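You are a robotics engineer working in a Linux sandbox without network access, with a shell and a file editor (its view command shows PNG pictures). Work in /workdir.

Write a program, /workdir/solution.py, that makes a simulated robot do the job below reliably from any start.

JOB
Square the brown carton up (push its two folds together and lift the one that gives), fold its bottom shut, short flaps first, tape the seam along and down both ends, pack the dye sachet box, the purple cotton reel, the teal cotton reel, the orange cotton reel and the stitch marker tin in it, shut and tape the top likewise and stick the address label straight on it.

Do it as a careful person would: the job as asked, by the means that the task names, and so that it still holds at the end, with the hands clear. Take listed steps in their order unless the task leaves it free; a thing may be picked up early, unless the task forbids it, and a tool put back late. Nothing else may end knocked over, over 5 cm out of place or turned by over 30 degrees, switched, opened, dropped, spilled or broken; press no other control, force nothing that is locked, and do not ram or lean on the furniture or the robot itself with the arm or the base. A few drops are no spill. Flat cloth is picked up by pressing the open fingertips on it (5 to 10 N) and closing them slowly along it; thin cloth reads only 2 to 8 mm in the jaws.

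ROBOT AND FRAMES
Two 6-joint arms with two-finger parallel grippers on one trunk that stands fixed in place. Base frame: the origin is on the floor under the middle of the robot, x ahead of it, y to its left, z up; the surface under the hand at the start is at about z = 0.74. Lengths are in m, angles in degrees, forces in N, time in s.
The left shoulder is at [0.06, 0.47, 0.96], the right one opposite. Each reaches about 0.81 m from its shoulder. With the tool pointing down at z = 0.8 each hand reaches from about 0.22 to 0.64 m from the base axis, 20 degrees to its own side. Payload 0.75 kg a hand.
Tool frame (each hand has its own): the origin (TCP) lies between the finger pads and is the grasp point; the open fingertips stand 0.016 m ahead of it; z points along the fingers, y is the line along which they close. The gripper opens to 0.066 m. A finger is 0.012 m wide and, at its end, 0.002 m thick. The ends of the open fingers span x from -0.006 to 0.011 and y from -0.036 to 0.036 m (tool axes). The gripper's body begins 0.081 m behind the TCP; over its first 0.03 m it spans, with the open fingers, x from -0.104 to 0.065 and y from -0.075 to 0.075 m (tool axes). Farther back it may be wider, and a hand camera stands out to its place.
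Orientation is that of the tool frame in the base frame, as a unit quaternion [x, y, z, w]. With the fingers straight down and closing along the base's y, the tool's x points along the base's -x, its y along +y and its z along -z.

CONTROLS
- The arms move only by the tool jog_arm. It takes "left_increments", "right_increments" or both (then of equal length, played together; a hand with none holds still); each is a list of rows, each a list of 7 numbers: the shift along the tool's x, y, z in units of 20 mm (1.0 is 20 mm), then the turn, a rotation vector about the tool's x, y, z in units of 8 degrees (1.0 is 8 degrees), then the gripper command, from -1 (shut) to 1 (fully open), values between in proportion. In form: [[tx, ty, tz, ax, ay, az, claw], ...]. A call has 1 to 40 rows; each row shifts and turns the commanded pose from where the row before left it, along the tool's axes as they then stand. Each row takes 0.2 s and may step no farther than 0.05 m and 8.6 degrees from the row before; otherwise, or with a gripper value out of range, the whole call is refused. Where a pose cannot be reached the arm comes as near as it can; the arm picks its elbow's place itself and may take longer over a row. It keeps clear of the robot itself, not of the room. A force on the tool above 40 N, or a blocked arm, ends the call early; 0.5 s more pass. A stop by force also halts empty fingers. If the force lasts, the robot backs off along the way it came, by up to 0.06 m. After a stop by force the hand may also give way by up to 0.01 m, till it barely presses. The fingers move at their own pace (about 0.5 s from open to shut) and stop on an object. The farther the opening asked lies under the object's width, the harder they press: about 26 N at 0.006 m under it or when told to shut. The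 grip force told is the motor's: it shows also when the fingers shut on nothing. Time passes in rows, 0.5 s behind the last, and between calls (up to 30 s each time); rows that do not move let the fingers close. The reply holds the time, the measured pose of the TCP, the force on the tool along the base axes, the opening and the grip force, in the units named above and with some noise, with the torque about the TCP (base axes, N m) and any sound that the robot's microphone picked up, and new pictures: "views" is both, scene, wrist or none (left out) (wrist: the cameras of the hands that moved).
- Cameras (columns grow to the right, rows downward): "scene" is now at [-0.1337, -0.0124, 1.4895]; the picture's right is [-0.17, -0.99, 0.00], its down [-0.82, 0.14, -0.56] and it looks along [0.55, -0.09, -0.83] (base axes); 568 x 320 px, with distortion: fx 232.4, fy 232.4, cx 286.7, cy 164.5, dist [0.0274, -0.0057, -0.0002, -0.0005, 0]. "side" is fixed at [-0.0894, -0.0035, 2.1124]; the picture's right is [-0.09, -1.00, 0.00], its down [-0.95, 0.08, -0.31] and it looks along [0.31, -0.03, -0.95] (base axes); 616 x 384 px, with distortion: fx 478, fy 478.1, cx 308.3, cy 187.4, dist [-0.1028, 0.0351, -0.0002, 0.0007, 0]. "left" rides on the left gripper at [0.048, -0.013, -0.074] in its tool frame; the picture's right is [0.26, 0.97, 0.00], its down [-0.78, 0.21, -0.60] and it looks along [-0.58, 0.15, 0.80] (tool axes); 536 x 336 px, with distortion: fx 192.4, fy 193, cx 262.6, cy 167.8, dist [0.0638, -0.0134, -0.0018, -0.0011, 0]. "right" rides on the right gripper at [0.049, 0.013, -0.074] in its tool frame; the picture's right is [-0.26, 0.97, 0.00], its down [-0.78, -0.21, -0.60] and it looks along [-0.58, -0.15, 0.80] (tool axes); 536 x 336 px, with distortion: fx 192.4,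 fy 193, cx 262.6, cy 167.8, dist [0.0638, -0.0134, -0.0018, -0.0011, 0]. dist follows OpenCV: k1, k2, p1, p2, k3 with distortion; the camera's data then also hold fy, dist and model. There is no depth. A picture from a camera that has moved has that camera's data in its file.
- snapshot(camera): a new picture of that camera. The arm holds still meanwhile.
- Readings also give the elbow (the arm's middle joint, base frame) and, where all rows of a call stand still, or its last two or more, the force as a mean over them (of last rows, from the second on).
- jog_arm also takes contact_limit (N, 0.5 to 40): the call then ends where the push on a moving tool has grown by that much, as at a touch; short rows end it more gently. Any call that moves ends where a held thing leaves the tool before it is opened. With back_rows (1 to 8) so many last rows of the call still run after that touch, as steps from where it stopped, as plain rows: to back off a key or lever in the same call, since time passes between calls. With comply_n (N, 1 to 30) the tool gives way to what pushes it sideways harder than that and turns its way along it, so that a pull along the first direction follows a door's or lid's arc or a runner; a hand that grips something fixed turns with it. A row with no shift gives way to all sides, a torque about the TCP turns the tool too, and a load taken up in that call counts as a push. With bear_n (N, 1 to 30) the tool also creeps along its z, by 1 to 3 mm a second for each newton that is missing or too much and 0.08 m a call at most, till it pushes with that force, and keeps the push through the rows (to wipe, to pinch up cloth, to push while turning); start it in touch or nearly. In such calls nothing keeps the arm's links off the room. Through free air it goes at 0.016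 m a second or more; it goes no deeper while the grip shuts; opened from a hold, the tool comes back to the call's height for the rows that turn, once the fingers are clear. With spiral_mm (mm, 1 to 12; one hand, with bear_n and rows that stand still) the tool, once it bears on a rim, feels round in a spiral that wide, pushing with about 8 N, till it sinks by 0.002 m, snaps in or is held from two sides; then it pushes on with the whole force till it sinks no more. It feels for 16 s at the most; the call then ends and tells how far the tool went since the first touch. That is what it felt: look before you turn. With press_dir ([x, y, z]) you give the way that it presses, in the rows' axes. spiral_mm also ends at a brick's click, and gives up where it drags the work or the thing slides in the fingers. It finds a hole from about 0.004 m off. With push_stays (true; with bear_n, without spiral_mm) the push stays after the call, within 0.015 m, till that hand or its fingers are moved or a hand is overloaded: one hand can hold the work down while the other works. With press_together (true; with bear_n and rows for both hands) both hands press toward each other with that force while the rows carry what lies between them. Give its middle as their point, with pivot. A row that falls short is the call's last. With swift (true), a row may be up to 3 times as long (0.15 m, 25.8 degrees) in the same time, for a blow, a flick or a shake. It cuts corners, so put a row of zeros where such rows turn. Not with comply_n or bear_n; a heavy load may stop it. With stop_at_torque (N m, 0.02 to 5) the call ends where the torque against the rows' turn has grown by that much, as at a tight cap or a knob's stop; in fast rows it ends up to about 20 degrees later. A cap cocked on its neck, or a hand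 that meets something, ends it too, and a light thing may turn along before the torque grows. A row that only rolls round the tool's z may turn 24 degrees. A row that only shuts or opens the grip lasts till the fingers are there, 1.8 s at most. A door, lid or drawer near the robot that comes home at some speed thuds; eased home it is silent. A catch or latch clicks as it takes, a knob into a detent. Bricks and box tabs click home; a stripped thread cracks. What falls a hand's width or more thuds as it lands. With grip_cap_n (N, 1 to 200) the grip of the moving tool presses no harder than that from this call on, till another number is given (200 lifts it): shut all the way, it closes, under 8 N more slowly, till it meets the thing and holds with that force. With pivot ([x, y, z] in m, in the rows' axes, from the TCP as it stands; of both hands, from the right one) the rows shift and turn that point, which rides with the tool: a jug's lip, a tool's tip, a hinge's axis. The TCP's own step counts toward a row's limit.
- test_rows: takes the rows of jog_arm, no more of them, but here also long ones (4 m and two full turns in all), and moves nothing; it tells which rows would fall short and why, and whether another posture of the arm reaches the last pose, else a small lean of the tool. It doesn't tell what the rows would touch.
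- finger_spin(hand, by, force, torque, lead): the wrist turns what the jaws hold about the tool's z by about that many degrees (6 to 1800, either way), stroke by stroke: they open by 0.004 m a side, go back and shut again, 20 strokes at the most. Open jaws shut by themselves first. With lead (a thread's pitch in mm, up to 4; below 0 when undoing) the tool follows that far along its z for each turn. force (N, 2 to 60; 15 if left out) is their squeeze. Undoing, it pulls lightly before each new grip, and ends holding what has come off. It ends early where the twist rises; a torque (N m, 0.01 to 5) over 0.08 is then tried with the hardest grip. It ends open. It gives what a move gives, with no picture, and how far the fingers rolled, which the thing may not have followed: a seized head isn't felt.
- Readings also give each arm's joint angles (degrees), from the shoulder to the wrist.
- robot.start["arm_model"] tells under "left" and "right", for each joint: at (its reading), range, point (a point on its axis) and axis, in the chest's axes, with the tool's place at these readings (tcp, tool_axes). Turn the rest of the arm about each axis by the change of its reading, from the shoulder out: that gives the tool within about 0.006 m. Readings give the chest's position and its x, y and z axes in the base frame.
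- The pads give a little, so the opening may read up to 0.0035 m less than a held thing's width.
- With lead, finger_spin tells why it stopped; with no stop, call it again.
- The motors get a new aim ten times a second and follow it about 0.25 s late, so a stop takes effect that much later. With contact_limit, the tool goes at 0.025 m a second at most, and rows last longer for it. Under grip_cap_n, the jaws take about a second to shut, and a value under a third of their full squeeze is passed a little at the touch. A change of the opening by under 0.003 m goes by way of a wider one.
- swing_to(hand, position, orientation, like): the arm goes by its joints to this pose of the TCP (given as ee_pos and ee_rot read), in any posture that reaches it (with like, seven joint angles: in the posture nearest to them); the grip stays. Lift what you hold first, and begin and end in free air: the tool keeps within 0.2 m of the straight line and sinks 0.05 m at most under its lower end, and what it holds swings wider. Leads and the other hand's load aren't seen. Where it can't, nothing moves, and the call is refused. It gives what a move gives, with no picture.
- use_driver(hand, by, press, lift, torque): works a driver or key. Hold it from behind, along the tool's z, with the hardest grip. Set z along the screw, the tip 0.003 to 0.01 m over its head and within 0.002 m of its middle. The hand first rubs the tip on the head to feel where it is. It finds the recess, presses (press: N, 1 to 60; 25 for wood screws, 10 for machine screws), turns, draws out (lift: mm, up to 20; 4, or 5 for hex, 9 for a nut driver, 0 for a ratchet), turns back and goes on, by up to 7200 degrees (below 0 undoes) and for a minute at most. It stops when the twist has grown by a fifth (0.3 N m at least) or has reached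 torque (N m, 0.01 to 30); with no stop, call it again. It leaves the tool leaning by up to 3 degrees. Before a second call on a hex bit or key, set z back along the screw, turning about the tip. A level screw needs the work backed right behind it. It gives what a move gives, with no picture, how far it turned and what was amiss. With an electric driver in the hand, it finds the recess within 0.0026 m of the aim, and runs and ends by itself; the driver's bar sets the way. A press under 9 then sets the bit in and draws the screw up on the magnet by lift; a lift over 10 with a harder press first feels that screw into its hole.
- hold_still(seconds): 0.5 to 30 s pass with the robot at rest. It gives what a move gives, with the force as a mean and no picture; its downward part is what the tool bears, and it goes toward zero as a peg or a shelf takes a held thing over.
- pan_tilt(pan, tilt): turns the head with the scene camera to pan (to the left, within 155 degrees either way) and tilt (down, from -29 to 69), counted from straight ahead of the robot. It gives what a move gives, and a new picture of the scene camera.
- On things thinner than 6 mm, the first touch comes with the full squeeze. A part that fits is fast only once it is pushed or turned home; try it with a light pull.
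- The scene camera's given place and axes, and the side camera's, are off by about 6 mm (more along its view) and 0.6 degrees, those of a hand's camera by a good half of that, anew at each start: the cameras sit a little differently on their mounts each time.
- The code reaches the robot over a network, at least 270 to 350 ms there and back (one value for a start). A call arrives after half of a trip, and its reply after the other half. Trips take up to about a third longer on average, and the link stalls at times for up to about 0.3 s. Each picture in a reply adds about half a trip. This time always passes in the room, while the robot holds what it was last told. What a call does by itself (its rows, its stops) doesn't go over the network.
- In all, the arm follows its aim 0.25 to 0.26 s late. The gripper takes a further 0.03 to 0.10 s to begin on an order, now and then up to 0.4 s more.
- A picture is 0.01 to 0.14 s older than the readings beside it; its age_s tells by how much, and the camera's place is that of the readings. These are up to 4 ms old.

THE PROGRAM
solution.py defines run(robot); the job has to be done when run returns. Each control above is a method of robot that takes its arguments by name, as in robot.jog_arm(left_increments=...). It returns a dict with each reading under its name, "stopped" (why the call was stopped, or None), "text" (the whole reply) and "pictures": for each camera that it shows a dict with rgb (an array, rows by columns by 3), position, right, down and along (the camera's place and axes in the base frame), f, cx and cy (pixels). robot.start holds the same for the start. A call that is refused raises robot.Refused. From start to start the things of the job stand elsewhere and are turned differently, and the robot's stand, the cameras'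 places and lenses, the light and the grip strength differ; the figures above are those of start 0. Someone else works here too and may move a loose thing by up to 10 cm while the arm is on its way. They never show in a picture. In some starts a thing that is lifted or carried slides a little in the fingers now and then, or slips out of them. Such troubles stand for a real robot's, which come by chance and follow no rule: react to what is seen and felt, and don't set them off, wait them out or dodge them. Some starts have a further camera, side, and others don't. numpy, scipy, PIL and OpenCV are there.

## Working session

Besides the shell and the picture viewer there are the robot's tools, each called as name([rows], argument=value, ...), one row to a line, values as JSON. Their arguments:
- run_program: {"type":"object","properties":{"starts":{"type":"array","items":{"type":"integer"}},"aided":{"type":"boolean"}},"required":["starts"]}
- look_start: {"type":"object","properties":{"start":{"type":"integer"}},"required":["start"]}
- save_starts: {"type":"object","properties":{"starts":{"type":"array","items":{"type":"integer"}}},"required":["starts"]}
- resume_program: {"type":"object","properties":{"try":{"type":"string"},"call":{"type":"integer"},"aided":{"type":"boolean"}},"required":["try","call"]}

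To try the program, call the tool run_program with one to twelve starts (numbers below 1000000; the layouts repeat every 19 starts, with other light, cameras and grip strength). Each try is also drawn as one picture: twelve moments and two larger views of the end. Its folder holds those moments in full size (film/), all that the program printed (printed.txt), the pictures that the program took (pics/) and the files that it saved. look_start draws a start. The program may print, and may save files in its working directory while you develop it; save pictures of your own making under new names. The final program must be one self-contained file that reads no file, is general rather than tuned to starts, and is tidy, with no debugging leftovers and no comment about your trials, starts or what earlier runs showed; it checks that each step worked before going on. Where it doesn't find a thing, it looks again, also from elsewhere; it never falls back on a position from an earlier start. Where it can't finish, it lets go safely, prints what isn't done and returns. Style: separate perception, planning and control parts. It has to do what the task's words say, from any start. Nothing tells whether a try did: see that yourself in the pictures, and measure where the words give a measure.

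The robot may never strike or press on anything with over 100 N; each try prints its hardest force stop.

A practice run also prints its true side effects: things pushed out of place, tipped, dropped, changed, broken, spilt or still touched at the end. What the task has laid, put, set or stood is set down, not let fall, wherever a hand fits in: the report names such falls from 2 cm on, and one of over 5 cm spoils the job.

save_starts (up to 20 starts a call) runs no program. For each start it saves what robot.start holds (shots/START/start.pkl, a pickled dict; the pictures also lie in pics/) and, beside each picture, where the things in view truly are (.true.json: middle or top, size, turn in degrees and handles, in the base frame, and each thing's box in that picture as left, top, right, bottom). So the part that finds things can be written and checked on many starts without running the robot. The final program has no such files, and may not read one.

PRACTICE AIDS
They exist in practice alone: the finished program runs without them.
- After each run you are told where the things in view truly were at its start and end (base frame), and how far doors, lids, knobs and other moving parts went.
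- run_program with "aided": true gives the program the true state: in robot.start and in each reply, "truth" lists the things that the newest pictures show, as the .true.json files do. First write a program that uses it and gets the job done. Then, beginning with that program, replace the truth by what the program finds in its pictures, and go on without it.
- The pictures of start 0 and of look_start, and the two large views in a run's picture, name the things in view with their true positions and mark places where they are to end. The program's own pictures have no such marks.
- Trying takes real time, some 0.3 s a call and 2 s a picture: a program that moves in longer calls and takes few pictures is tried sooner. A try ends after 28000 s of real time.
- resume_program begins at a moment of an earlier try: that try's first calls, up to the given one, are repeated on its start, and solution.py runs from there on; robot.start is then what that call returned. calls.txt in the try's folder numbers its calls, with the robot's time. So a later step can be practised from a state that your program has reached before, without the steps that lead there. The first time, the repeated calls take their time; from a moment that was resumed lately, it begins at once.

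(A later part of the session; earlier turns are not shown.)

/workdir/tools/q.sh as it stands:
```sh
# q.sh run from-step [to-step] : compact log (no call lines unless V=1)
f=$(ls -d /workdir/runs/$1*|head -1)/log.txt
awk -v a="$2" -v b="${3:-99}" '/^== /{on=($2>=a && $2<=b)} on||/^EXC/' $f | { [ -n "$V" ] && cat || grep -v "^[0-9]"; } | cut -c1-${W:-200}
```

run_program(starts=[1,2,4,5,6,7], aided=true)

```text
start 1: the program ran to its end; ended at 1143 s after 500 calls; force stops 0; side effects: none; picture: runs/078_start1/film.png
truly, at the start (base frame, m): brown carton middle [0.309, -0.041, 0.742], turned -99.0 degrees; dye sachet box middle [0.361, 0.315, 0.755], turned 94.0 degrees; brown carton inside top [0.265, -0.034, 0.818], turned -99.0 degrees; purple cotton reel middle [0.277, 0.151, 0.761], turned -111.0 degrees; teal cotton reel middle [0.248, 0.369, 0.761], turned 143.0 degrees; orange cotton reel middle [0.364, 0.137, 0.761], turned 84.0 degrees; stitch marker tin middle [0.268, 0.247, 0.753], turned 105.0 degrees; address label middle [0.476, 0.234, 0.815], turned -94.0 degrees; brown carton left wall middle [0.315, -0.006, 0.748], turned to 2.0 degrees (shut 90.0, open 0.0); brown carton left bottom flap middle [0.231, 0.007, 0.748], turned to 0.0 degrees (shut 90.0, open 0.0); brown carton front bottom flap middle [0.222, -0.028, 0.742], turned to 0.0 degrees (shut 90.0, open 0.0); brown carton left top flap middle [0.399, -0.019, 0.748], turned to 0.0 degrees (shut 90.0, open 0.0); brown carton front top flap middle [0.397, -0.055, 0.742], turned to 0.0 degrees (shut 90.0, open 0.0); brown carton back wall middle [0.287, -0.189, 0.751], turned to 178.0 degrees (shut 90.0, open 0.0); brown carton back bottom flap middle [0.199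, -0.176, 0.751], turned to 0.0 degrees (shut 90.0, open 0.0); brown carton back top flap middle [0.374, -0.203, 0.751], turned to 0.0 degrees (shut 90.0, open 0.0)
truly, at the end (base frame, m): brown carton middle [0.392, -0.039, 0.792], turned -33.0 degrees; dye sachet box middle [0.315, -0.113, 0.761], turned 54.0 degrees; brown carton inside top [0.35, -0.103, 0.748], turned -33.0 degrees; purple cotton reel middle [0.354, -0.151, 0.767], turned -160.0 degrees; teal cotton reel middle [0.381, -0.105, 0.767], turned -49.0 degrees; orange cotton reel middle [0.365, -0.055, 0.766], turned 129.0 degrees; stitch marker tin middle [0.371, -0.083, 0.801], turned -168.0 degrees; address label middle [0.371, -0.08, 0.845], turned -122.0 degrees; red tape gun middle [0.37, -0.38, 0.769], turned 25.0 degrees
truly, parts that move: brown carton left wall turns from 90 (shut) to 0 (open) degrees: 2 at the start, 2 to 135 on the way, 87.6 at the end; brown carton left bottom flap turns from 90 (shut) to 0 (open) degrees: 0 at the start, 0 to 172 on the way, 89.8 at the end; brown carton front bottom flap turns from 90 (shut) to 0 (open) degrees: 0 at the start, -0.1 to 90.7 on the way, 90.1 at the end; brown carton left top flap turns from 90 (shut) to 0 (open) degrees: 0 at the start, 0 to 172 on the way, 103.9 at the end; brown carton front top flap turns from 90 (shut) to 0 (open) degrees: 0 at the start, -79 to 90.7 on the way, 90.7 at the end; brown carton back wall turns from 90 (shut) to 0 (open) degrees: 178 at the start, 45 to 178 on the way, 92.4 at the end; brown carton back bottom flap turns from 90 (shut) to 0 (open) degrees: 0 at the start, 0 to 90.7 on the way, 90.1 at the end; brown carton back top flap turns from 90 (shut) to 0 (open) degrees: 0 at the start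, -79 to 90.7 on the way, 90.5 at the end

start 2: the program ran to its end; ended at 1724 s after 729 calls; force stops 1, the hardest at 40 N; side effects: none; picture: runs/078_start2/film.png
truly, at the start (base frame, m): brown carton middle [0.374, -0.109, 0.742], turned -90.0 degrees; dye sachet box middle [0.275, 0.239, 0.755], turned -164.0 degrees; brown carton inside top [0.329, -0.109, 0.818], turned -90.0 degrees; purple cotton reel middle [0.298, 0.109, 0.761], turned 97.0 degrees; teal cotton reel middle [0.398, 0.306, 0.761], turned -82.0 degrees; orange cotton reel middle [0.381, 0.105, 0.761], turned -106.0 degrees; stitch marker tin middle [0.467, 0.058, 0.753], turned 30.0 degrees; address label middle [0.462, 0.18, 0.815], turned -90.0 degrees; brown carton left wall middle [0.374, -0.074, 0.748], turned to 2.0 degrees (shut 90.0, open 0.0); brown carton left bottom flap middle [0.289, -0.074, 0.748], turned to 0.0 degrees (shut 90.0, open 0.0); brown carton front bottom flap middle [0.285, -0.109, 0.742], turned to 0.0 degrees (shut 90.0, open 0.0); brown carton left top flap middle [0.459, -0.073, 0.748], turned to 0.0 degrees (shut 90.0, open 0.0); brown carton front top flap middle [0.463, -0.108, 0.742], turned to 0.0 degrees (shut 90.0, open 0.0); brown carton back wall middle [0.375, -0.259, 0.751], turned to 178.0 degrees (shut 90.0, open 0.0); brown carton back bottom flap middle [0.286, -0.259, 0.751], turned to 0.0 degrees (shut 90.0, open 0.0); brown carton back top flap middle [0.464, -0.258, 0.751], turned to 0.0 degrees (shut 90.0, open 0.0)
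truly, at the end (base frame, m): brown carton middle [0.398, -0.033, 0.792], turned -40.0 degrees; dye sachet box middle [0.304, -0.095, 0.761], turned -132.0 degrees; purple cotton reel middle [0.336, -0.139, 0.767], turned 42.0 degrees; orange cotton reel middle [0.361, -0.044, 0.767], turned -9.0 degrees; stitch marker tin middle [0.364, -0.072, 0.801], turned 125.0 degrees; address label middle [0.368, -0.063, 0.845], turned -129.0 degrees; red tape gun middle [0.406, -0.501, 0.769], turned 13.0 degrees
truly, parts that move: brown carton left wall turns from 90 (shut) to 0 (open) degrees: 2 at the start, 2 to 135 on the way, 91.7 at the end; brown carton left bottom flap turns from 90 (shut) to 0 (open) degrees: 0 at the start, 0 to 172 on the way, 89.7 at the end; brown carton front bottom flap turns from 90 (shut) to 0 (open) degrees: 0 at the start, 0 to 90.8 on the way, 90.1 at the end; brown carton left top flap turns from 90 (shut) to 0 (open) degrees: 0 at the start, 0 to 172 on the way, 103.8 at the end; brown carton front top flap turns from 90 (shut) to 0 (open) degrees: 0 at the start, -75.8 to 90.8 on the way, 90.8 at the end; brown carton back wall turns from 90 (shut) to 0 (open) degrees: 178 at the start, 45 to 178 on the way, 88.3 at the end; brown carton back bottom flap turns from 90 (shut) to 0 (open) degrees: 0 at the start, 0 to 90.7 on the way, 90.1 at the end; brown carton back top flap turns from 90 (shut) to 0 (open) degrees: 0 at the start, -77 to 90.8 on the way, 90.6 at the end
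Trying again: the tape does not run along the seam and down both ends.
Trying again: the tape does not run along the seam and down both ends.
Trying again: the tape does not run along the seam and down both ends.
Trying again: the tape does not run along the seam and down both ends.
Trying again: stopped in row 1 (right hand): the force on the tool passed its limit at 40 N (the readings are from after the stop).

start 4: the program ran to its end; ended at 924 s after 415 calls; force stops 1, the hardest at 40 N; side effects: cop purple is still touched; cop purple was dropped, not set down; dye box was dropped, not set down; dye sachet box was let fall 69 cm into its place; purple cotton reel was let fall 60 cm into its place; picture: runs/078_start4/film.png
truly, at the start (base frame, m): dye sachet box middle [0.397, 0.239, 0.755], turned -101.0 degrees; brown carton inside top [0.294, -0.227, 0.818], turned -73.0 degrees; purple cotton reel middle [0.323, -0.002, 0.761], turned -87.0 degrees; teal cotton reel middle [0.276, 0.072, 0.761], turned -81.0 degrees; orange cotton reel middle [0.405, 0.013, 0.761], turned -78.0 degrees; stitch marker tin middle [0.485, 0.241, 0.753], turned 11.0 degrees; address label middle [0.497, 0.077, 0.815], turned -97.0 degrees; brown carton left wall middle [0.327, -0.181, 0.748], turned to 2.0 degrees (shut 90.0, open 0.0); brown carton left top flap middle [0.408, -0.157, 0.748], turned to 0.0 degrees (shut 90.0, open 0.0); brown carton front top flap middle [0.422, -0.189, 0.742], turned to 0.0 degrees (shut 90.0, open 0.0); label feeder middle [0.523, 0.073, 0.777], turned -97.0 degrees; brown carton left bottom flap middle [0.245, -0.205, 0.748], turned to 0.0 degrees (shut 90.0, open 0.0); brown carton front bottom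 flap middle [0.251, -0.24, 0.742], turned to 0.0 degrees (shut 90.0, open 0.0); brown carton back wall middle [0.379, -0.358, 0.751], turned to 178.0 degrees (shut 90.0, open 0.0); brown carton back top flap middle [0.465, -0.333, 0.751], turned to 0.0 degrees (shut 90.0, open 0.0); brown carton back bottom flap middle [0.294, -0.384, 0.751], turned to 0.0 degrees (shut 90.0, open 0.0)
truly, at the end (base frame, m): brown carton middle [0.402, -0.007, 0.895], turned -91.0 degrees; dye sachet box middle [0.167, -0.094, 0.061], turned 85.0 degrees; brown carton inside top [0.447, -0.008, 0.819], turned -91.0 degrees; purple cotton reel middle [0.107, -0.024, 0.161], turned 120.0 degrees; teal cotton reel middle [0.319, -0.02, 0.765], turned -46.0 degrees; orange cotton reel middle [0.419, 0.074, 0.768], turned 172.0 degrees; stitch marker tin middle [0.485, 0.241, 0.753], turned 11.0 degrees; address label middle [0.507, 0.076, 0.832], turned -97.0 degrees; brown carton right wall middle [0.401, -0.122, 0.818], turned to 87.4 degrees (shut 90.0, open 0.0); brown carton left wall middle [0.403, 0.102, 0.818], turned to 87.4 degrees (shut 90.0, open 0.0); brown carton right top flap middle [0.316, -0.122, 0.819], turned to -1.3 degrees (shut 90.0, open 0.0); brown carton left top flap middle [0.318, 0.103, 0.818], turned to -0.1 degrees (shut 90.0, open 0.0); brown carton left bottom flap middle [0.445, 0.063, 0.82], turned to 97.1 degrees (shut 90.0, open 0.0); brown carton front top flap middle [0.321, -0.006, 0.872], turned to 37.7 degrees (shut 90.0, open 0.0); brown carton front bottom flap middle [0.452, -0.008, 0.857], turned to 90.4 degrees (shut 90.0, open 0.0); brown carton back bottom flap middle [0.452, -0.014, 0.78], turned to 90.4 degrees (shut 90.0, open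 0.0)
truly, parts that move: brown carton left wall turns from 90 (shut) to 0 (open) degrees: 2 at the start, 2 to 135 on the way, 87.4 at the end; brown carton left top flap turns from 90 (shut) to 0 (open) degrees: 0 at the start, -0.1 to 3.1 on the way, -0.1 at the end; brown carton front top flap turns from 90 (shut) to 0 (open) degrees: 0 at the start, -0.6 to 83.1 on the way, 37.7 at the end; brown carton left bottom flap turns from 90 (shut) to 0 (open) degrees: 0 at the start, 0 to 172 on the way, 97.1 at the end; brown carton front bottom flap turns from 90 (shut) to 0 (open) degrees: 0 at the start, -1.4 to 90.7 on the way, 90.4 at the end; brown carton back wall turns from 90 (shut) to 0 (open) degrees: 178 at the start, 45 to 178 on the way, 92.6 at the end; brown carton back top flap turns from 90 (shut) to 0 (open) degrees: 0 at the start, -0.3 to 1.5 on the way, 0.6 at the end; brown carton back bottom flap turns from 90 (shut) to 0 (open) degrees: 0 at the start, -1.5 to 90.7 on the way, 90.4 at the end
Trying again: the carton did not stay square.
Trying again: the carton is not where it was.
Trying again: stopped in row 3 (left hand): the force on the tool passed its limit at 40 N (the readings are from after the stop).
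Trying again: the orange cotton reel is not where it was.
Trying again: the carton is not to be seen as it should be.

start 5: the program ran to its end; ended at 1008 s after 429 calls; force stops 0; side effects: yarn carton back bottom is still touched; yarn gun is still touched; picture: runs/078_start5/film.png
truly, at the start (base frame, m): dye sachet box middle [0.286, 0.185, 0.755], turned -95.0 degrees; brown carton inside top [0.222, -0.266, 0.818], turned -83.0 degrees; purple cotton reel middle [0.216, -0.069, 0.761], turned -74.0 degrees; teal cotton reel middle [0.415, -0.072, 0.761], turned 74.0 degrees; orange cotton reel middle [0.32, -0.032, 0.761], turned -102.0 degrees; stitch marker tin middle [0.341, 0.087, 0.753], turned 126.0 degrees; address label middle [0.45, 0.11, 0.815], turned -65.0 degrees; label feeder middle [0.473, 0.121, 0.777], turned -65.0 degrees; brown carton left top flap middle [0.346, -0.215, 0.748], turned to 0.0 degrees (shut 90.0, open 0.0); brown carton left wall middle [0.261, -0.226, 0.748], turned to 2.0 degrees (shut 90.0, open 0.0); brown carton front top flap middle [0.354, -0.249, 0.742], turned to 0.0 degrees (shut 90.0, open 0.0); brown carton back top flap middle [0.373, -0.398, 0.751], turned to 0.0 degrees (shut 90.0, open 0.0); brown carton back wall middle [0.285, -0.409, 0.751], turned to 178.0 degrees (shut 90.0, open 0.0); brown carton left bottom flap middle [0.177, -0.236, 0.748], turned to 0.0 degrees (shut 90.0, open 0.0); brown carton front bottom flap middle [0.178, -0.272, 0.742], turned to 0.0 degrees (shut 90.0, open 0.0); brown carton back bottom flap middle [0.197, -0.42, 0.751], turned to 0.0 degrees (shut 90.0, open 0.0)
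truly, at the end (base frame, m): brown carton middle [0.265, -0.154, 0.866], turned -45.0 degrees; dye sachet box middle [0.286, 0.185, 0.755], turned -95.0 degrees; brown carton inside top [0.319, -0.099, 0.911], turned -45.0 degrees; purple cotton reel middle [0.376, 0.223, 0.761], turned -119.0 degrees; teal cotton reel middle [0.573, 0.206, 0.761], turned 29.0 degrees; orange cotton reel middle [0.438, 0.223, 0.761], turned -88.0 degrees; stitch marker tin middle [0.496, 0.239, 0.753], turned 20.0 degrees; address label middle [0.45, 0.11, 0.815], turned -65.0 degrees; brown carton back bottom flap middle [0.351, -0.076, 0.917], turned to 90.6 degrees (shut 90.0, open 0.0); brown carton back wall middle [0.378, -0.049, 0.866], turned to 92.6 degrees (shut 90.0, open 0.0); red tape gun middle [0.219, -0.001, 1.074], turned -56.0 degrees; brown carton left bottom flap middle [0.267, -0.05, 0.904], turned to 103.9 degrees (shut 90.0, open 0.0); brown carton front bottom flap middle [0.292, -0.126, 0.917], turned to 90.7 degrees (shut 90.0, open 0.0); brown carton right bottom flap middle [0.376, -0.153, 0.904], turned to 103.7 degrees (shut 90.0, open 0.0); brown carton left wall middle [0.242, -0.023, 0.866], turned to 87.4 degrees (shut 90.0, open 0.0); brown carton right wall middle [0.401, -0.18, 0.866], turned to 87.4 degrees (shut 90.0, open 0.0)
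truly, parts that move: brown carton left top flap turns from 90 (shut) to 0 (open) degrees: 0 at the start, 0 to 0 on the way, 0 at the end; brown carton left wall turns from 90 (shut) to 0 (open) degrees: 2 at the start, 2 to 135.1 on the way, 87.4 at the end; brown carton front top flap turns from 90 (shut) to 0 (open) degrees: 0 at the start, 0 to 4.1 on the way, 4.1 at the end; brown carton back top flap turns from 90 (shut) to 0 (open) degrees: 0 at the start, -0.2 to 1.3 on the way, 0.4 at the end; brown carton back wall turns from 90 (shut) to 0 (open) degrees: 178 at the start, 45 to 178 on the way, 92.6 at the end; brown carton left bottom flap turns from 90 (shut) to 0 (open) degrees: 0 at the start, 0 to 172 on the way, 103.9 at the end; brown carton front bottom flap turns from 90 (shut) to 0 (open) degrees: 0 at the start, 0 to 90.7 on the way, 90.7 at the end; brown carton back bottom flap turns from 90 (shut) to 0 (open) degrees: 0 at the start, 0 to 90.7 on the way, 90.6 at the end
Trying again: the carton did not stay square.
Trying again: stopped in row 5 (right hand): the held thing left the tool.
Trying again: the right arm cannot reach [0.13 0.08 1.01].
Trying again: the right arm cannot reach [0.13 0.09 1.01].
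Trying again: the right arm cannot reach [0.14 0.09 1.01].

start 6: the program ran to its end; ended at 1427 s after 598 calls; force stops 0; side effects: none; picture: runs/078_start6/film.png
truly, at the start (base frame, m): dye sachet box middle [0.313, 0.285, 0.755], turned -116.0 degrees; brown carton inside top [0.254, -0.166, 0.818], turned -92.0 degrees; purple cotton reel middle [0.429, 0.284, 0.761], turned -66.0 degrees; teal cotton reel middle [0.257, 0.033, 0.761], turned 114.0 degrees; orange cotton reel middle [0.341, 0.02, 0.761], turned 35.0 degrees; stitch marker tin middle [0.298, 0.162, 0.753], turned 166.0 degrees; address label middle [0.47, 0.099, 0.815], turned -81.0 degrees; brown carton left wall middle [0.3, -0.133, 0.748], turned to 2.0 degrees (shut 90.0, open 0.0); brown carton left top flap middle [0.385, -0.136, 0.748], turned to 0.0 degrees (shut 90.0, open 0.0); label feeder middle [0.496, 0.103, 0.777], turned -81.0 degrees; brown carton front top flap middle [0.387, -0.172, 0.742], turned to 0.0 degrees (shut 90.0, open 0.0); brown carton left bottom flap middle [0.215, -0.13, 0.748], turned to 0.0 degrees (shut 90.0, open 0.0); brown carton front bottom flap middle [0.21, -0.165, 0.742], turned to 0.0 degrees (shut 90.0, open 0.0); leaflet middle [0.601, -0.2, 0.873], turned -86.0 degrees; brown carton back wall middle [0.293, -0.318, 0.751], turned to 178.0 degrees (shut 90.0, open 0.0); brown carton back top flap middle [0.382, -0.321, 0.751], turned to 0.0 degrees (shut 90.0, open 0.0)
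truly, at the end (base frame, m): brown carton middle [0.409, -0.118, 0.792], turned -43.0 degrees; dye sachet box middle [0.316, -0.182, 0.761], turned -130.0 degrees; brown carton inside top [0.357, -0.174, 0.748], turned -43.0 degrees; purple cotton reel middle [0.345, -0.227, 0.767], turned -123.0 degrees; teal cotton reel middle [0.383, -0.18, 0.767], turned -116.0 degrees; orange cotton reel middle [0.376, -0.129, 0.766], turned 146.0 degrees; stitch marker tin middle [0.378, -0.155, 0.801], turned -103.0 degrees; address label middle [0.381, -0.155, 0.845], turned -132.0 degrees; red tape gun middle [0.427, -0.598, 0.769], turned -8.0 degrees; brown carton back top flap middle [0.335, -0.207, 0.843], turned to 90.7 degrees (shut 90.0, open 0.0); brown carton right top flap middle [0.413, -0.229, 0.83], turned to 104.3 degrees (shut 90.0, open 0.0); brown carton back wall middle [0.309, -0.235, 0.792], turned to 92.5 degrees (shut 90.0, open 0.0); brown carton right wall middle [0.441, -0.253, 0.792], turned to 87.5 degrees (shut 90.0, open 0.0)
truly, parts that move: brown carton left wall turns from 90 (shut) to 0 (open) degrees: 2 at the start, 2 to 135 on the way, 87.5 at the end; brown carton left top flap turns from 90 (shut) to 0 (open) degrees: 0 at the start, 0 to 172 on the way, 104.5 at the end; brown carton front top flap turns from 90 (shut) to 0 (open) degrees: 0 at the start, -79.2 to 90.7 on the way, 90.7 at the end; brown carton left bottom flap turns from 90 (shut) to 0 (open) degrees: 0 at the start, 0 to 172 on the way, 89.8 at the end; brown carton front bottom flap turns from 90 (shut) to 0 (open) degrees: 0 at the start, -1.4 to 90.7 on the way, 90.1 at the end; brown carton back wall turns from 90 (shut) to 0 (open) degrees: 178 at the start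, 45 to 178 on the way, 92.5 at the end; brown carton back top flap turns from 90 (shut) to 0 (open) degrees: 0 at the start, -78.6 to 90.7 on the way, 90.7 at the end; brown carton back bottom flap turns from 90 (shut) to 0 (open) degrees: 0 at the start, -1.5 to 90.7 on the way, 90.1 at the end
Trying again: the tape does not run along the seam and down both ends.
Trying again: the tape does not run along the seam and down both ends.

start 7: the program ran to its end; ended at 1081 s after 473 calls; force stops 0; side effects: none; picture: runs/078_start7/film.png
truly, at the start (base frame, m): brown carton middle [0.384, -0.147, 0.742], turned -87.0 degrees; dye sachet box middle [0.479, 0.086, 0.755], turned 13.0 degrees; brown carton inside top [0.339, -0.15, 0.818], turned -87.0 degrees; purple cotton reel middle [0.435, 0.207, 0.761], turned 22.0 degrees; teal cotton reel middle [0.33, 0.345, 0.761], turned 56.0 degrees; orange cotton reel middle [0.286, 0.041, 0.761], turned -88.0 degrees; stitch marker tin middle [0.408, 0.306, 0.753], turned 84.0 degrees; address label middle [0.528, 0.201, 0.815], turned -90.0 degrees; brown carton left wall middle [0.381, -0.112, 0.748], turned to 2.0 degrees (shut 90.0, open 0.0); brown carton left bottom flap middle [0.297, -0.117, 0.748], turned to 0.0 degrees (shut 90.0, open 0.0); brown carton front bottom flap middle [0.295, -0.152, 0.742], turned to 0.0 degrees (shut 90.0, open 0.0); brown carton left top flap middle [0.466, -0.107, 0.748], turned to 0.0 degrees (shut 90.0, open 0.0); brown carton front top flap middle [0.472, -0.142, 0.742], turned to 0.0 degrees (shut 90.0, open 0.0); label feeder middle [0.554, 0.201, 0.777], turned -90.0 degrees; brown carton back wall middle [0.392, -0.297, 0.751], turned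 to 178.0 degrees (shut 90.0, open 0.0); brown carton back bottom flap middle [0.304, -0.302, 0.751], turned to 0.0 degrees (shut 90.0, open 0.0)
truly, at the end (base frame, m): brown carton middle [0.402, -0.043, 0.792], turned -34.0 degrees; dye sachet box middle [0.326, -0.116, 0.761], turned -128.0 degrees; brown carton inside top [0.36, -0.107, 0.748], turned -34.0 degrees; purple cotton reel middle [0.361, -0.159, 0.767], turned -86.0 degrees; teal cotton reel middle [0.392, -0.107, 0.767], turned 170.0 degrees; orange cotton reel middle [0.375, -0.058, 0.766], turned 29.0 degrees; stitch marker tin middle [0.382, -0.083, 0.801], turned 140.0 degrees; address label middle [0.381, -0.079, 0.845], turned -124.0 degrees; red tape gun middle [0.424, -0.535, 0.769], turned 13.0 degrees
truly, parts that move: brown carton left wall turns from 90 (shut) to 0 (open) degrees: 2 at the start, 2 to 135 on the way, 87.5 at the end; brown carton left bottom flap turns from 90 (shut) to 0 (open) degrees: 0 at the start, 0 to 172 on the way, 89.8 at the end; brown carton front bottom flap turns from 90 (shut) to 0 (open) degrees: 0 at the start, -0.2 to 90.7 on the way, 90.1 at the end; brown carton left top flap turns from 90 (shut) to 0 (open) degrees: 0 at the start, 0 to 172 on the way, 103.9 at the end; brown carton front top flap turns from 90 (shut) to 0 (open) degrees: 0 at the start, -75.1 to 90.7 on the way, 90.7 at the end; brown carton back wall turns from 90 (shut) to 0 (open) degrees: 178 at the start, 45 to 178 on the way, 92.5 at the end; brown carton back bottom flap turns from 90 (shut) to 0 (open) degrees: 0 at the start, 0 to 90.7 on the way, 90.1 at the end; brown carton back top flap turns from 90 (shut) to 0 (open) degrees: 0 at the start, -79 to 90.7 on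 the way, 90.7 at the end
```

```bash
cd /workdir; for s in 2 6; do echo "--- $s"; W=170 tools/q.sh 078_start$s 5 5 | grep -v "lane\|confirm in\|before in\|None 0" | head -50;  W=170 tools/q.sh 078_start$s 15 15 | grep -v "lane\|confirm in\|before in\|None 0" | head -60; done
```

```text
--- 2
== 5 tape the bottom (call 168)
    tape gun ([0.365, -0.504], 11) 0.55
    tape gun ([0.366, -0.505], 10) 0.39
   >> roller [152 -19 -42] believed [145   1 -35] lean -2 []
      gun fit [-0.0014  0.0002 -0.0081  0.1189  4.0832  0.0498] [39, 39] 0.6666666666666666
    TEXT heard: rip, rip
   >> roller [135   7 -11] believed [109   5   0] lean 1 ['rip', 'rip']
    TEXT heard: rip
   >> roller [ 40 -30  17] believed [ 7  1 14] lean 25 ['rip']
    TEXT heard: snap
   >> roller [-137   -4   -2] believed [-143    1    7] lean 24 ['snap']
    TEXT heard: rip
   >> roller [-118   -5  -57] believed [-117    6  -39] lean 52 ['rip']
    TEXT heard: snap
   >> roller [-119   -9  -54] believed [-111    7  -38] lean 35 ['snap']
   >> roller [-150  -13   36] believed [-149    3   47] lean 31 []
    tape gun ([0.369, -0.503], 16) 0.52
   carton [ 0.3487 -0.105   0.8665] -39.9 90.5 [90. 90. 90. 90.]
   tape [0.83 0.1  1.  ]
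PRINT Trying again: the tape does not run along the seam and down both ends.
   @ tape:2306
   carton [ 0.3483 -0.1047  0.8665] -41.2 92.4 [90. 90. 90. 90.]
   tape [0.83 0.08 1.  ]
    tape gun ([0.369, -0.503], 16) 0.53
    tape gun ([0.37, -0.504], 15) 0.41
   >> roller [153 -14 -49] believed [145   1 -35] lean -1 []
      gun fit [-0.0001  0.     -0.0082  0.1384  2.2959  0.0354] [34, 36] 0.7428571428571429
    TEXT heard: rip
   >> roller [135   2 -19] believed [109   4  -1] lean 1 ['rip']
    TEXT heard: rip, rip
   >> roller [ 66 -20  17] believed [15  2 16] lean 30 ['rip', 'rip']
    TEXT heard: snap
   >> roller [-138  -21   -5] believed [-145    2   10] lean 23 ['snap']
   >> roller [-122  -45  -59] believed [-114    3  -38] lean 51 []
   >> roller [-128  -45  -55] believed [-115    7  -39] lean 33 []
   >> roller [-150  -43   37] believed [-149    3   49] lean 31 []
    tape gun ([0.379, -0.5], 16) 0.55
   carton [ 0.3501 -0.1086  0.8665] -39.9 90.6 [90. 90. 90. 90.]
   tape [0.83 0.27 1.  ]
PRINT Trying again: the tape does not run along the seam and down both ends.
   @ tape:2306
   carton [ 0.3495 -0.1083  0.8665] -41.0 92.3 [90. 90. 90. 90.]
   tape [0.83 0.08 1.  ]
    tape gun ([0.379, -0.5], 16) 0.53
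    tape gun ([0.381, -0.501], 15) 0.41
   >> roller [147 -24 -39] believed [145   1 -36] lean -3 []
      gun fit [-0.0025 -0.0001 -0.0049  0.0162  1.0019  0.0164] [20, 43] 0.746031746031746
    TEXT heard: rip, rip
   >> roller [136 -12  -8] believed [111   5  -2] lean 1 ['rip', 'rip']
    TEXT heard: snap
== 15 tape the top (call 551)
    tape gun ([0.393, -0.501], 15) 0.67
    tape gun ([0.395, -0.502], 14) 0.47
   >> roller [154 -18 -43] believed [144   4 -37] lean -1 []
      gun fit [-0.0069 -0.0002 -0.0088  0.1026  4.7814  0.1029] [53, 40] 0.8494623655913979
    TEXT heard: rip, snap, rip, rip
   >> roller [134   6  -9] believed [108   4  -4] lean 1 ['rip', 'snap', 'rip', 'rip']
    TEXT heard: rip
   >> roller [ 30 -27  17] believed [ 4  0 10] lean 22 ['rip']
    TEXT heard: snap
   >> roller [-132  -18    7] believed [-147   -2    4] lean 27 ['snap']
    TEXT heard: rip
   >> roller [-126  -33  -51] believed [-114    4  -40] lean 53 ['rip']
    TEXT heard: snap
   >> roller [-132  -31  -50] believed [-112    7  -41] lean 33 ['snap']
   >> roller [-156  -32   45] believed [-151    1   47] lean 32 []
    tape gun ([0.395, -0.5], 14) 0.72
   carton [ 0.3427 -0.0838  0.792 ] -38.6 87.2 [90. 90. 90. 90.]
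   tape [0.33 0.1  1.  ]
PRINT Trying again: the tape does not run along the seam and down both ends.
   @ tape:2306
   carton [ 0.3433 -0.0841  0.792 ] -38.6 88.2 [90. 90. 90. 90.]
   tape [0.37 0.1  1.  ]
    tape gun ([0.395, -0.5], 14) 0.69
    tape gun ([0.397, -0.499], 14) 0.46
    TEXT stopped in row 1 (right hand): the force on the tool passed its limit at 40 N (the readings are from after the stop); the commanded pose is now the measured one
PRINT Trying again: stopped in row 1 (right hand): the force on the tool passed its limit at 40 N (the readings are from after the stop).
   @ tape:2304 lay_tape:2310 take_gun:2293
   carton [ 0.3433 -0.0841  0.792 ] -38.7 88.4 [90. 90. 90. 90.]
   tape [0.33 0.1  1.  ]
    tape gun ([0.396, -0.499], 14) 0.67
    tape gun ([0.398, -0.499], 14) 0.48
   >> roller [151  -7 -41] believed [145   2 -34] lean -1 []
      gun fit [-0.0042  0.0001 -0.0057  0.0842  2.4152  0.0743] [47, 39] 0.8255813953488372
    TEXT heard: rip, snap, rip, snap, rip, rip
   >> roller [136   5  -9] believed [109   3   0] lean 1 ['rip', 'snap', 'rip', 'snap', 'rip', 'rip']
    TEXT heard: rip, rip, rip, rip
   >> roller [17  1 15] believed [ 6  3 19] lean 18 ['rip', 'rip', 'rip', 'rip']
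    TEXT heard: rip, rip, rip
   >> roller [-134   -2    4] believed [-144   -2    7] lean 26 ['rip', 'rip', 'rip']
    TEXT heard: rip, snap, rip
   >> roller [-119   -2  -55] believed [-115    2  -38] lean 52 ['rip', 'snap', 'rip']
    TEXT heard: rip, snap
   >> roller [-122    0  -53] believed [-110    6  -37] lean 34 ['rip', 'snap']
   >> roller [-161   -5   37] believed [-150    2   50] lean 29 []
    tape gun ([0.4, -0.499], 14) 0.70
   carton [ 0.3444 -0.0872  0.792 ] -38.6 87.1 [90. 90. 90. 90.]
   tape [1. 1. 1.]
--- 6
== 5 tape the bottom (call 166)
    tape gun ([0.417, -0.584], -1) 0.86
    tape gun ([0.42, -0.585], -2) 0.68
   >> roller [153 -14 -42] believed [147   1 -36] lean -2 []
      gun fit [-0.0065 -0.0003 -0.0041  0.1276  0.8063  0.0483] [52, 45] 0.8969072164948454
    TEXT heard: rip, rip
   >> roller [132   3  -5] believed [109   2   0] lean -0 ['rip', 'rip']
    TEXT heard: rip, rip, rip, rip
   >> roller [14  0 14] believed [ 6  3 16] lean 18 ['rip', 'rip', 'rip', 'rip']
    TEXT heard: rip, rip, rip
   >> roller [-138   -3    5] believed [-144   -1    6] lean 26 ['rip', 'rip', 'rip']
    TEXT heard: rip, rip
   >> roller [-124    1  -50] believed [-114    6  -32] lean 51 ['rip', 'rip']
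    TEXT heard: snap
   >> roller [-129   -1  -52] believed [-110    7  -38] lean 33 ['snap']
   >> roller [-167   -6   36] believed [-147    0   48] lean 27 []
    tape gun ([0.421, -0.584], -1) 0.86
   carton [ 0.3347 -0.0923  0.8665] -41.5 84.0 [90. 90. 90. 90.]
   tape [1. 1. 1.]
== 15 tape the top (call 360)
    tape gun ([0.421, -0.583], -1) 0.86
    tape gun ([0.423, -0.585], -2) 0.63
   >> roller [149 -21 -45] believed [146   1 -38] lean -2 []
      gun fit [-0.0092 -0.0001 -0.0072  0.1148  3.4925  0.0693] [57, 44] 0.8613861386138614
    TEXT heard: rip, snap, rip, rip
   >> roller [133   0  -9] believed [106   3  -6] lean 0 ['rip', 'snap', 'rip', 'rip']
    TEXT heard: rip
   >> roller [ 32 -21  16] believed [ 4 -1 10] lean 24 ['rip']
    TEXT heard: snap
   >> roller [-136   -8    6] believed [-144   -1    5] lean 25 ['snap']
    TEXT heard: rip, snap, rip
   >> roller [-121  -13  -51] believed [-112    5  -37] lean 52 ['rip', 'snap', 'rip']
    TEXT heard: snap
   >> roller [-129  -27  -51] believed [-105    9  -39] lean 32 ['snap']
   >> roller [-158  -25   43] believed [-150    3   47] lean 31 []
    tape gun ([0.426, -0.589], -5) 0.88
   carton [ 0.3379 -0.0875  0.792 ] -42.7 90.6 [90. 90. 90. 90.]
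   tape [1.   0.08 1.  ]
PRINT Trying again: the tape does not run along the seam and down both ends.
   @ tape:2306
   carton [ 0.3392 -0.0886  0.792 ] -42.8 91.8 [90. 90. 90. 90.]
   tape [1.   0.08 0.87]
    tape gun ([0.426, -0.589], -5) 0.86
    tape gun ([0.429, -0.589], -5) 0.65
   >> roller [149 -26 -43] believed [144   1 -37] lean -2 []
      gun fit [-0.0084 -0.0003 -0.0073  0.1128  3.6874  0.0876] [59, 40] 0.8787878787878788
    TEXT heard: rip, snap, rip, rip
   >> roller [135  -3  -9] believed [108   3  -4] lean 1 ['rip', 'snap', 'rip', 'rip']
    TEXT heard: rip, rip
   >> roller [ 30 -22  16] believed [ 4 -1 10] lean 23 ['rip', 'rip']
    TEXT heard: snap
   >> roller [-135   -9    5] believed [-144   -1    4] lean 26 ['snap']
    TEXT heard: rip, snap, rip
   >> roller [-122  -10  -55] believed [-111    5  -38] lean 52 ['rip', 'snap', 'rip']
    TEXT heard: snap
   >> roller [-129  -27  -51] believed [-104    9  -40] lean 32 ['snap']
   >> roller [-156  -27   44] believed [-149    3   47] lean 32 []
    tape gun ([0.425, -0.592], -6) 0.88
   carton [ 0.3401 -0.0929  0.792 ] -42.7 90.2 [90. 90. 90. 90.]
   tape [1.   0.17 1.  ]
PRINT Trying again: the tape does not run along the seam and down both ends.
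   @ tape:2306
   carton [ 0.3413 -0.0939  0.792 ] -42.8 91.8 [90. 90. 90. 90.]
   tape [1.   0.17 0.87]
    tape gun ([0.425, -0.591], -6) 0.86
    tape gun ([0.427, -0.593], -7) 0.68
   >> roller [152 -15 -41] believed [146   2 -38] lean -2 []
      gun fit [-0.0058 -0.0001 -0.0057  0.0768  2.1381  0.0689] [65, 41] 0.8490566037735849
    TEXT heard: rip, rip
   >> roller [133   1  -6] believed [107   5  -4] lean 0 ['rip', 'rip']
    TEXT heard: rip, rip, rip, rip
   >> roller [19 -4 15] believed [ 9  3 14] lean 19 ['rip', 'rip', 'rip', 'rip']
    TEXT heard: rip, rip, rip
   >> roller [-135   -3    6] believed [-144    1    5] lean 26 ['rip', 'rip', 'rip']
    TEXT heard: rip
   >> roller [-120   -4  -53] believed [-111    7  -39] lean 53 ['rip']
    TEXT heard: snap, rip, snap
   >> roller [-125   -6  -52] believed [-108    9  -41] lean 34 ['snap', 'rip', 'snap']
   >> roller [-166  -13   38] believed [-150    3   46] lean 28 []
```

```bash
cd /workdir; cat tools/lib.py | head -80; V=1 W=210 tools/q.sh 078_start6 15 15 | grep -v "lane\|confirm in\|before in\|None 0" | head -40
```

```text
# shared by the offline tools: the program's parts, and access to recorded runs
import sys,glob,os,pickle,json,time
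for _f in sorted(glob.glob('/workdir/dev/src/[1-5]_*.py')): exec(compile(open(_f).read(),_f,'exec'))
say=print
np.set_printoptions(precision=4,suppress=True,linewidth=200)
def truth_of(s):
    T={}
    for f in glob.glob(f'/workdir/shots/{s}/pics/*.true.json'):
        for t in json.load(open(f))['things']: T[t['name']]=t
    return T
def readpose(r,h):
    p=shift(*r[h+'_ee_pos']); p[:3,:3]=Rotation.from_quat(r[h+'_ee_rot']).as_matrix(); return p
def show(ims,cols=3,scale=1,name='a'):
    h=max(i.shape[0] for i in ims); w=max(i.shape[1] for i in ims)
    ims=[np.pad(i if i.ndim==3 else np.dstack([i]*3),((0,h-i.shape[0]),(0,w-i.shape[1]),(0,0))) for i in ims]
    cols=min(cols,len(ims))
    while len(ims)%cols: ims.append(ims[0]*0)
    m=np.vstack([np.hstack(ims[i:i+cols]) for i in range(0,len(ims),cols)]).astype(np.uint8)
    cv2.imwrite(f'/workdir/view/{name}.png',cv2.resize(m,None,fx=scale,fy=scale,interpolation=cv2.INTER_AREA if scale<1 else cv2.INTER_CUBIC)[...,::-1])
def draw(shot,boxes,k=1,im=None,col=(0,255,0)):
    if im is None: im=cv2.resize(shot.rgb,None,fx=k,fy=k,interpolation=cv2.INTER_CUBIC)
    i,l,a=edge_points(boxes,0.004); P=place_points(boxes,i,l); P=P[shot.shows(P)]
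    for u in (shot.project(P)+0.5)*k: im[int(u[1]),int(u[0])]=col
    return im
def _unpack(o):
    if isinstance(o, dict) and "__c" in o:
        x = object.__new__(globals()[o["__c"]]); x.__dict__.update(_unpack(o["d"])); return x
    if isinstance(o, dict): return {k: _unpack(v) for k, v in o.items()}
    if isinstance(o, (list, tuple, set)): return type(o)(_unpack(v) for v in o)
    return o
class Run:
    def __init__(s,name='-'):
        s.dir=sorted(glob.glob('/workdir/runs/*'))[-1] if name=='-' else name if '/' in name else sorted(glob.glob(f'/workdir/runs/{name}*'))[0]
        d=pickle.load(open(s.dir+'/log.pkl','rb')); s.log={e['n']:e for e in d['log']}; s.marks=d['marks']; s.job=_unpack(d['job']); s.name=s.dir.split('/')[-1]
        last=next((e['r'] for e in s.log.values() if 'left_ee_pos' in e['r']),{})
        for e in s.log.values(): last=e['r']=dict({k:v for k,v in last.items() if k!='truth'},**e['r'])
    def at(s,k): return _unpack(s.marks[k]['job'])
    def shot(s,n,c=None,cal=True):
        e=s.log[n]; c=c or next(iter(e['pics'])); p=dict(e['pics'][c]); p['rgb']=cv2.imdecode(np.frombuffer(p['rgb'],np.uint8),1)
        x=Shot(c,p,joints_for(c,readpose(e['r'],c)) if c in SIDES else None); x.n=n
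        return s.job.calibration.correct(x) if cal and c!='side' else x
    def shots(s,a=0,b=9999,cams=None,cal=True): return [s.shot(n,c,cal) for n,e in s.log.items() if a<=n<=b for c in e['pics'] if (c in cams if cams else c!='side')]
    def truth(s,a=0,b=9999): return {t['name']:t for n,e in s.log.items() if a<=n<=b for t in e['r'].get('truth',[])}
def true_gun(T,G0):
    g=T.get("red tape gun")
    if not g: return None
    d=np.array(g["handles"][0])-g["centre"]
    def res(x):
        G=spin(x)@G0
        return np.r_[(G[:3,:3]@[-0.0934,-0.017,0]-d)*1000,np.degrees(np.arccos(np.clip(G[2,2],-1,1)))-g["tilt"],wrap(heading(G)-g["yaw"])*np.hypot(G[0,0],G[1,0])*0.5]
    G=spin(least_squares(res,np.zeros(3)+0.1).x)@G0; G[:3,3]=g["centre"]; return G
def hand_at(R,n,h): return tool_pose(h,joints_for(h,readpose(R.log[n]['r'],h))+R.job.calibration.offsets[h])
def recalibrate(R):
    """Calibration from the run's survey pictures with the present code."""
    n=R.marks[1]['n'] if 1 in R.marks else 43; S=R.shots(0,min(n,43),cal=False); C=Calibration(); C.balance(S[:1])
    flat=search_carton([C.correct(S[0])],lying_carton(placed(0.35,-0.1,TABLE,-90)),0.25,range(-40,41,4))
    S=R.shots(0,min(n,43),cal=False); C.balance(S); carton,m=C.solve(S,flat); R.job.calibration=C; return carton,S,m
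def grown(box, margin): return replace(box, half=box.half + margin)
== 15 tape the top (call 360)
    tape gun ([0.421, -0.583], -1) 0.86
364 t840 take_gun:2288 jog_ | r [ 0.365 -0.6    0.806] e[ 0 -1 -5] r0.4
    tape gun ([0.423, -0.585], -2) 0.63
366 t842 take_gun:2290 jog_ | r [ 0.364 -0.6    0.776] e[-2 -1 -5] r0.8
367 t844 take_gun:2291 jog_ | r [ 0.364 -0.599  0.755] e[-2  0 -6] r0.6
368 t846 take:2107 jog_ | r [ 0.365 -0.6    0.755] e[-1 -1 -6] r0.5 o0.0217
369 t851 take:2113 jog_ | r [ 0.366 -0.599  0.925] e[ 0 -1 -6] r0.2 o0.0217
373 t863 lay_tape:2315 jog_ | l [ 0.276 -0.026  0.919] e[2 0 0] r0.3
374 t866 lay_tape:2316 jog_ | l [ 0.274 -0.025  0.861] e[0 1 2] r0.2 F[-3  9 24] T0.33
375 t870 roll:2298 jog_ | r [ 0.478 -0.204  0.999] e[ 1 -1 -3] r0.5 o0.0217
   >> roller [149 -21 -45] believed [146   1 -38] lean -2 []
      gun fit [-0.0092 -0.0001 -0.0072  0.1148  3.4925  0.0693] [57, 44] 0.8613861386138614
379 t875 roll:2298 jog_ | r [ 0.467 -0.178  1.037] e[-8 14 -7] r2.2 F[  6  -1 -12] T0.97 o0.0223
    TEXT heard: rip, snap, rip, rip
   >> roller [133   0  -9] believed [106   3  -6] lean 0 ['rip', 'snap', 'rip', 'rip']
381 t884 roll:2298 jog_ | r [ 0.33  -0.056  1.057] e[ 2  0 -6] r1.2 F[-2 -8  1] T0.33 o0.0223
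    TEXT heard: rip
   >> roller [ 32 -21  16] believed [ 4 -1 10] lean 24 ['rip']
383 t887 lay_tape:2323 jog_ | l [ 0.26  -0.013  0.92 ] e[ 0 -1  1] r0.2
385 t898 lay_tape:2325 jog_ | l [ 0.379 -0.027  0.861] e[ 0 -2  2] r0.9 F[ 9 -8 24] T0.43
386 t905 roll:2298 jog_ | r [0.201 0.063 1.046] e[ 1  0 -6] r1.6 F[  0 -16  -7] T0.52 o0.0214
    TEXT heard: snap
   >> roller [-136   -8    6] believed [-144   -1    5] lean 25 ['snap']
388 t913 roll:2298 jog_ | r [0.158 0.115 0.941] e[17 -3  0] r1.6 F[-3  5  0] T0.86 o0.0220
    TEXT heard: rip, snap, rip
   >> roller [-121  -13  -51] believed [-112    5  -37] lean 52 ['rip', 'snap', 'rip']
390 t916 roll:2298 jog_ | r [0.199 0.078 0.98 ] e[17 -3  5] r2.2 F[-6 22 -2] T0.96 o0.0229
    TEXT heard: snap
   >> roller [-129  -27  -51] believed [-105    9  -39] lean 32 ['snap']
392 t920 roll:2298 jog_ | r [0.174 0.091 1.076] e[ 2  0 -2] r0.7 o0.0208
   >> roller [-158  -25   43] believed [-150    3   47] lean 31 []
395 t928 lay_tape:2331 jog_ | l [ 0.401 -0.005  0.913] e[ 1 -1  4] r0.6
397 t939 set_down:2119 jog_ | r [ 0.365 -0.599  0.767] e[-1  0 -6] r0.4 o0.0205
398 t941 set_down:2121 jog_ | r [ 0.363 -0.599  0.755] e[-3  0 -6] r0.7 o0.0205
399 t944 set_down:2124 jog_ | r [ 0.363 -0.6    0.755] e[-3 -1 -6] r0.7
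400 t947 put_back:2131 jog_ | r [ 0.407 -0.601  0.904] e[ 1 -1 -7] r0.4
    tape gun ([0.426, -0.589], -5) 0.88
402 t949 look_at:2094 jog_ | l [ 0.403 -0.005  0.92 ] e[ 3 -2 11] r1.3 | r [ 0.407 -0.601  0.906] e[ 2 -1 -5] r0.2
   carton [ 0.3379 -0.0875  0.792 ] -42.7 90.6 [90. 90. 90. 90.]
```

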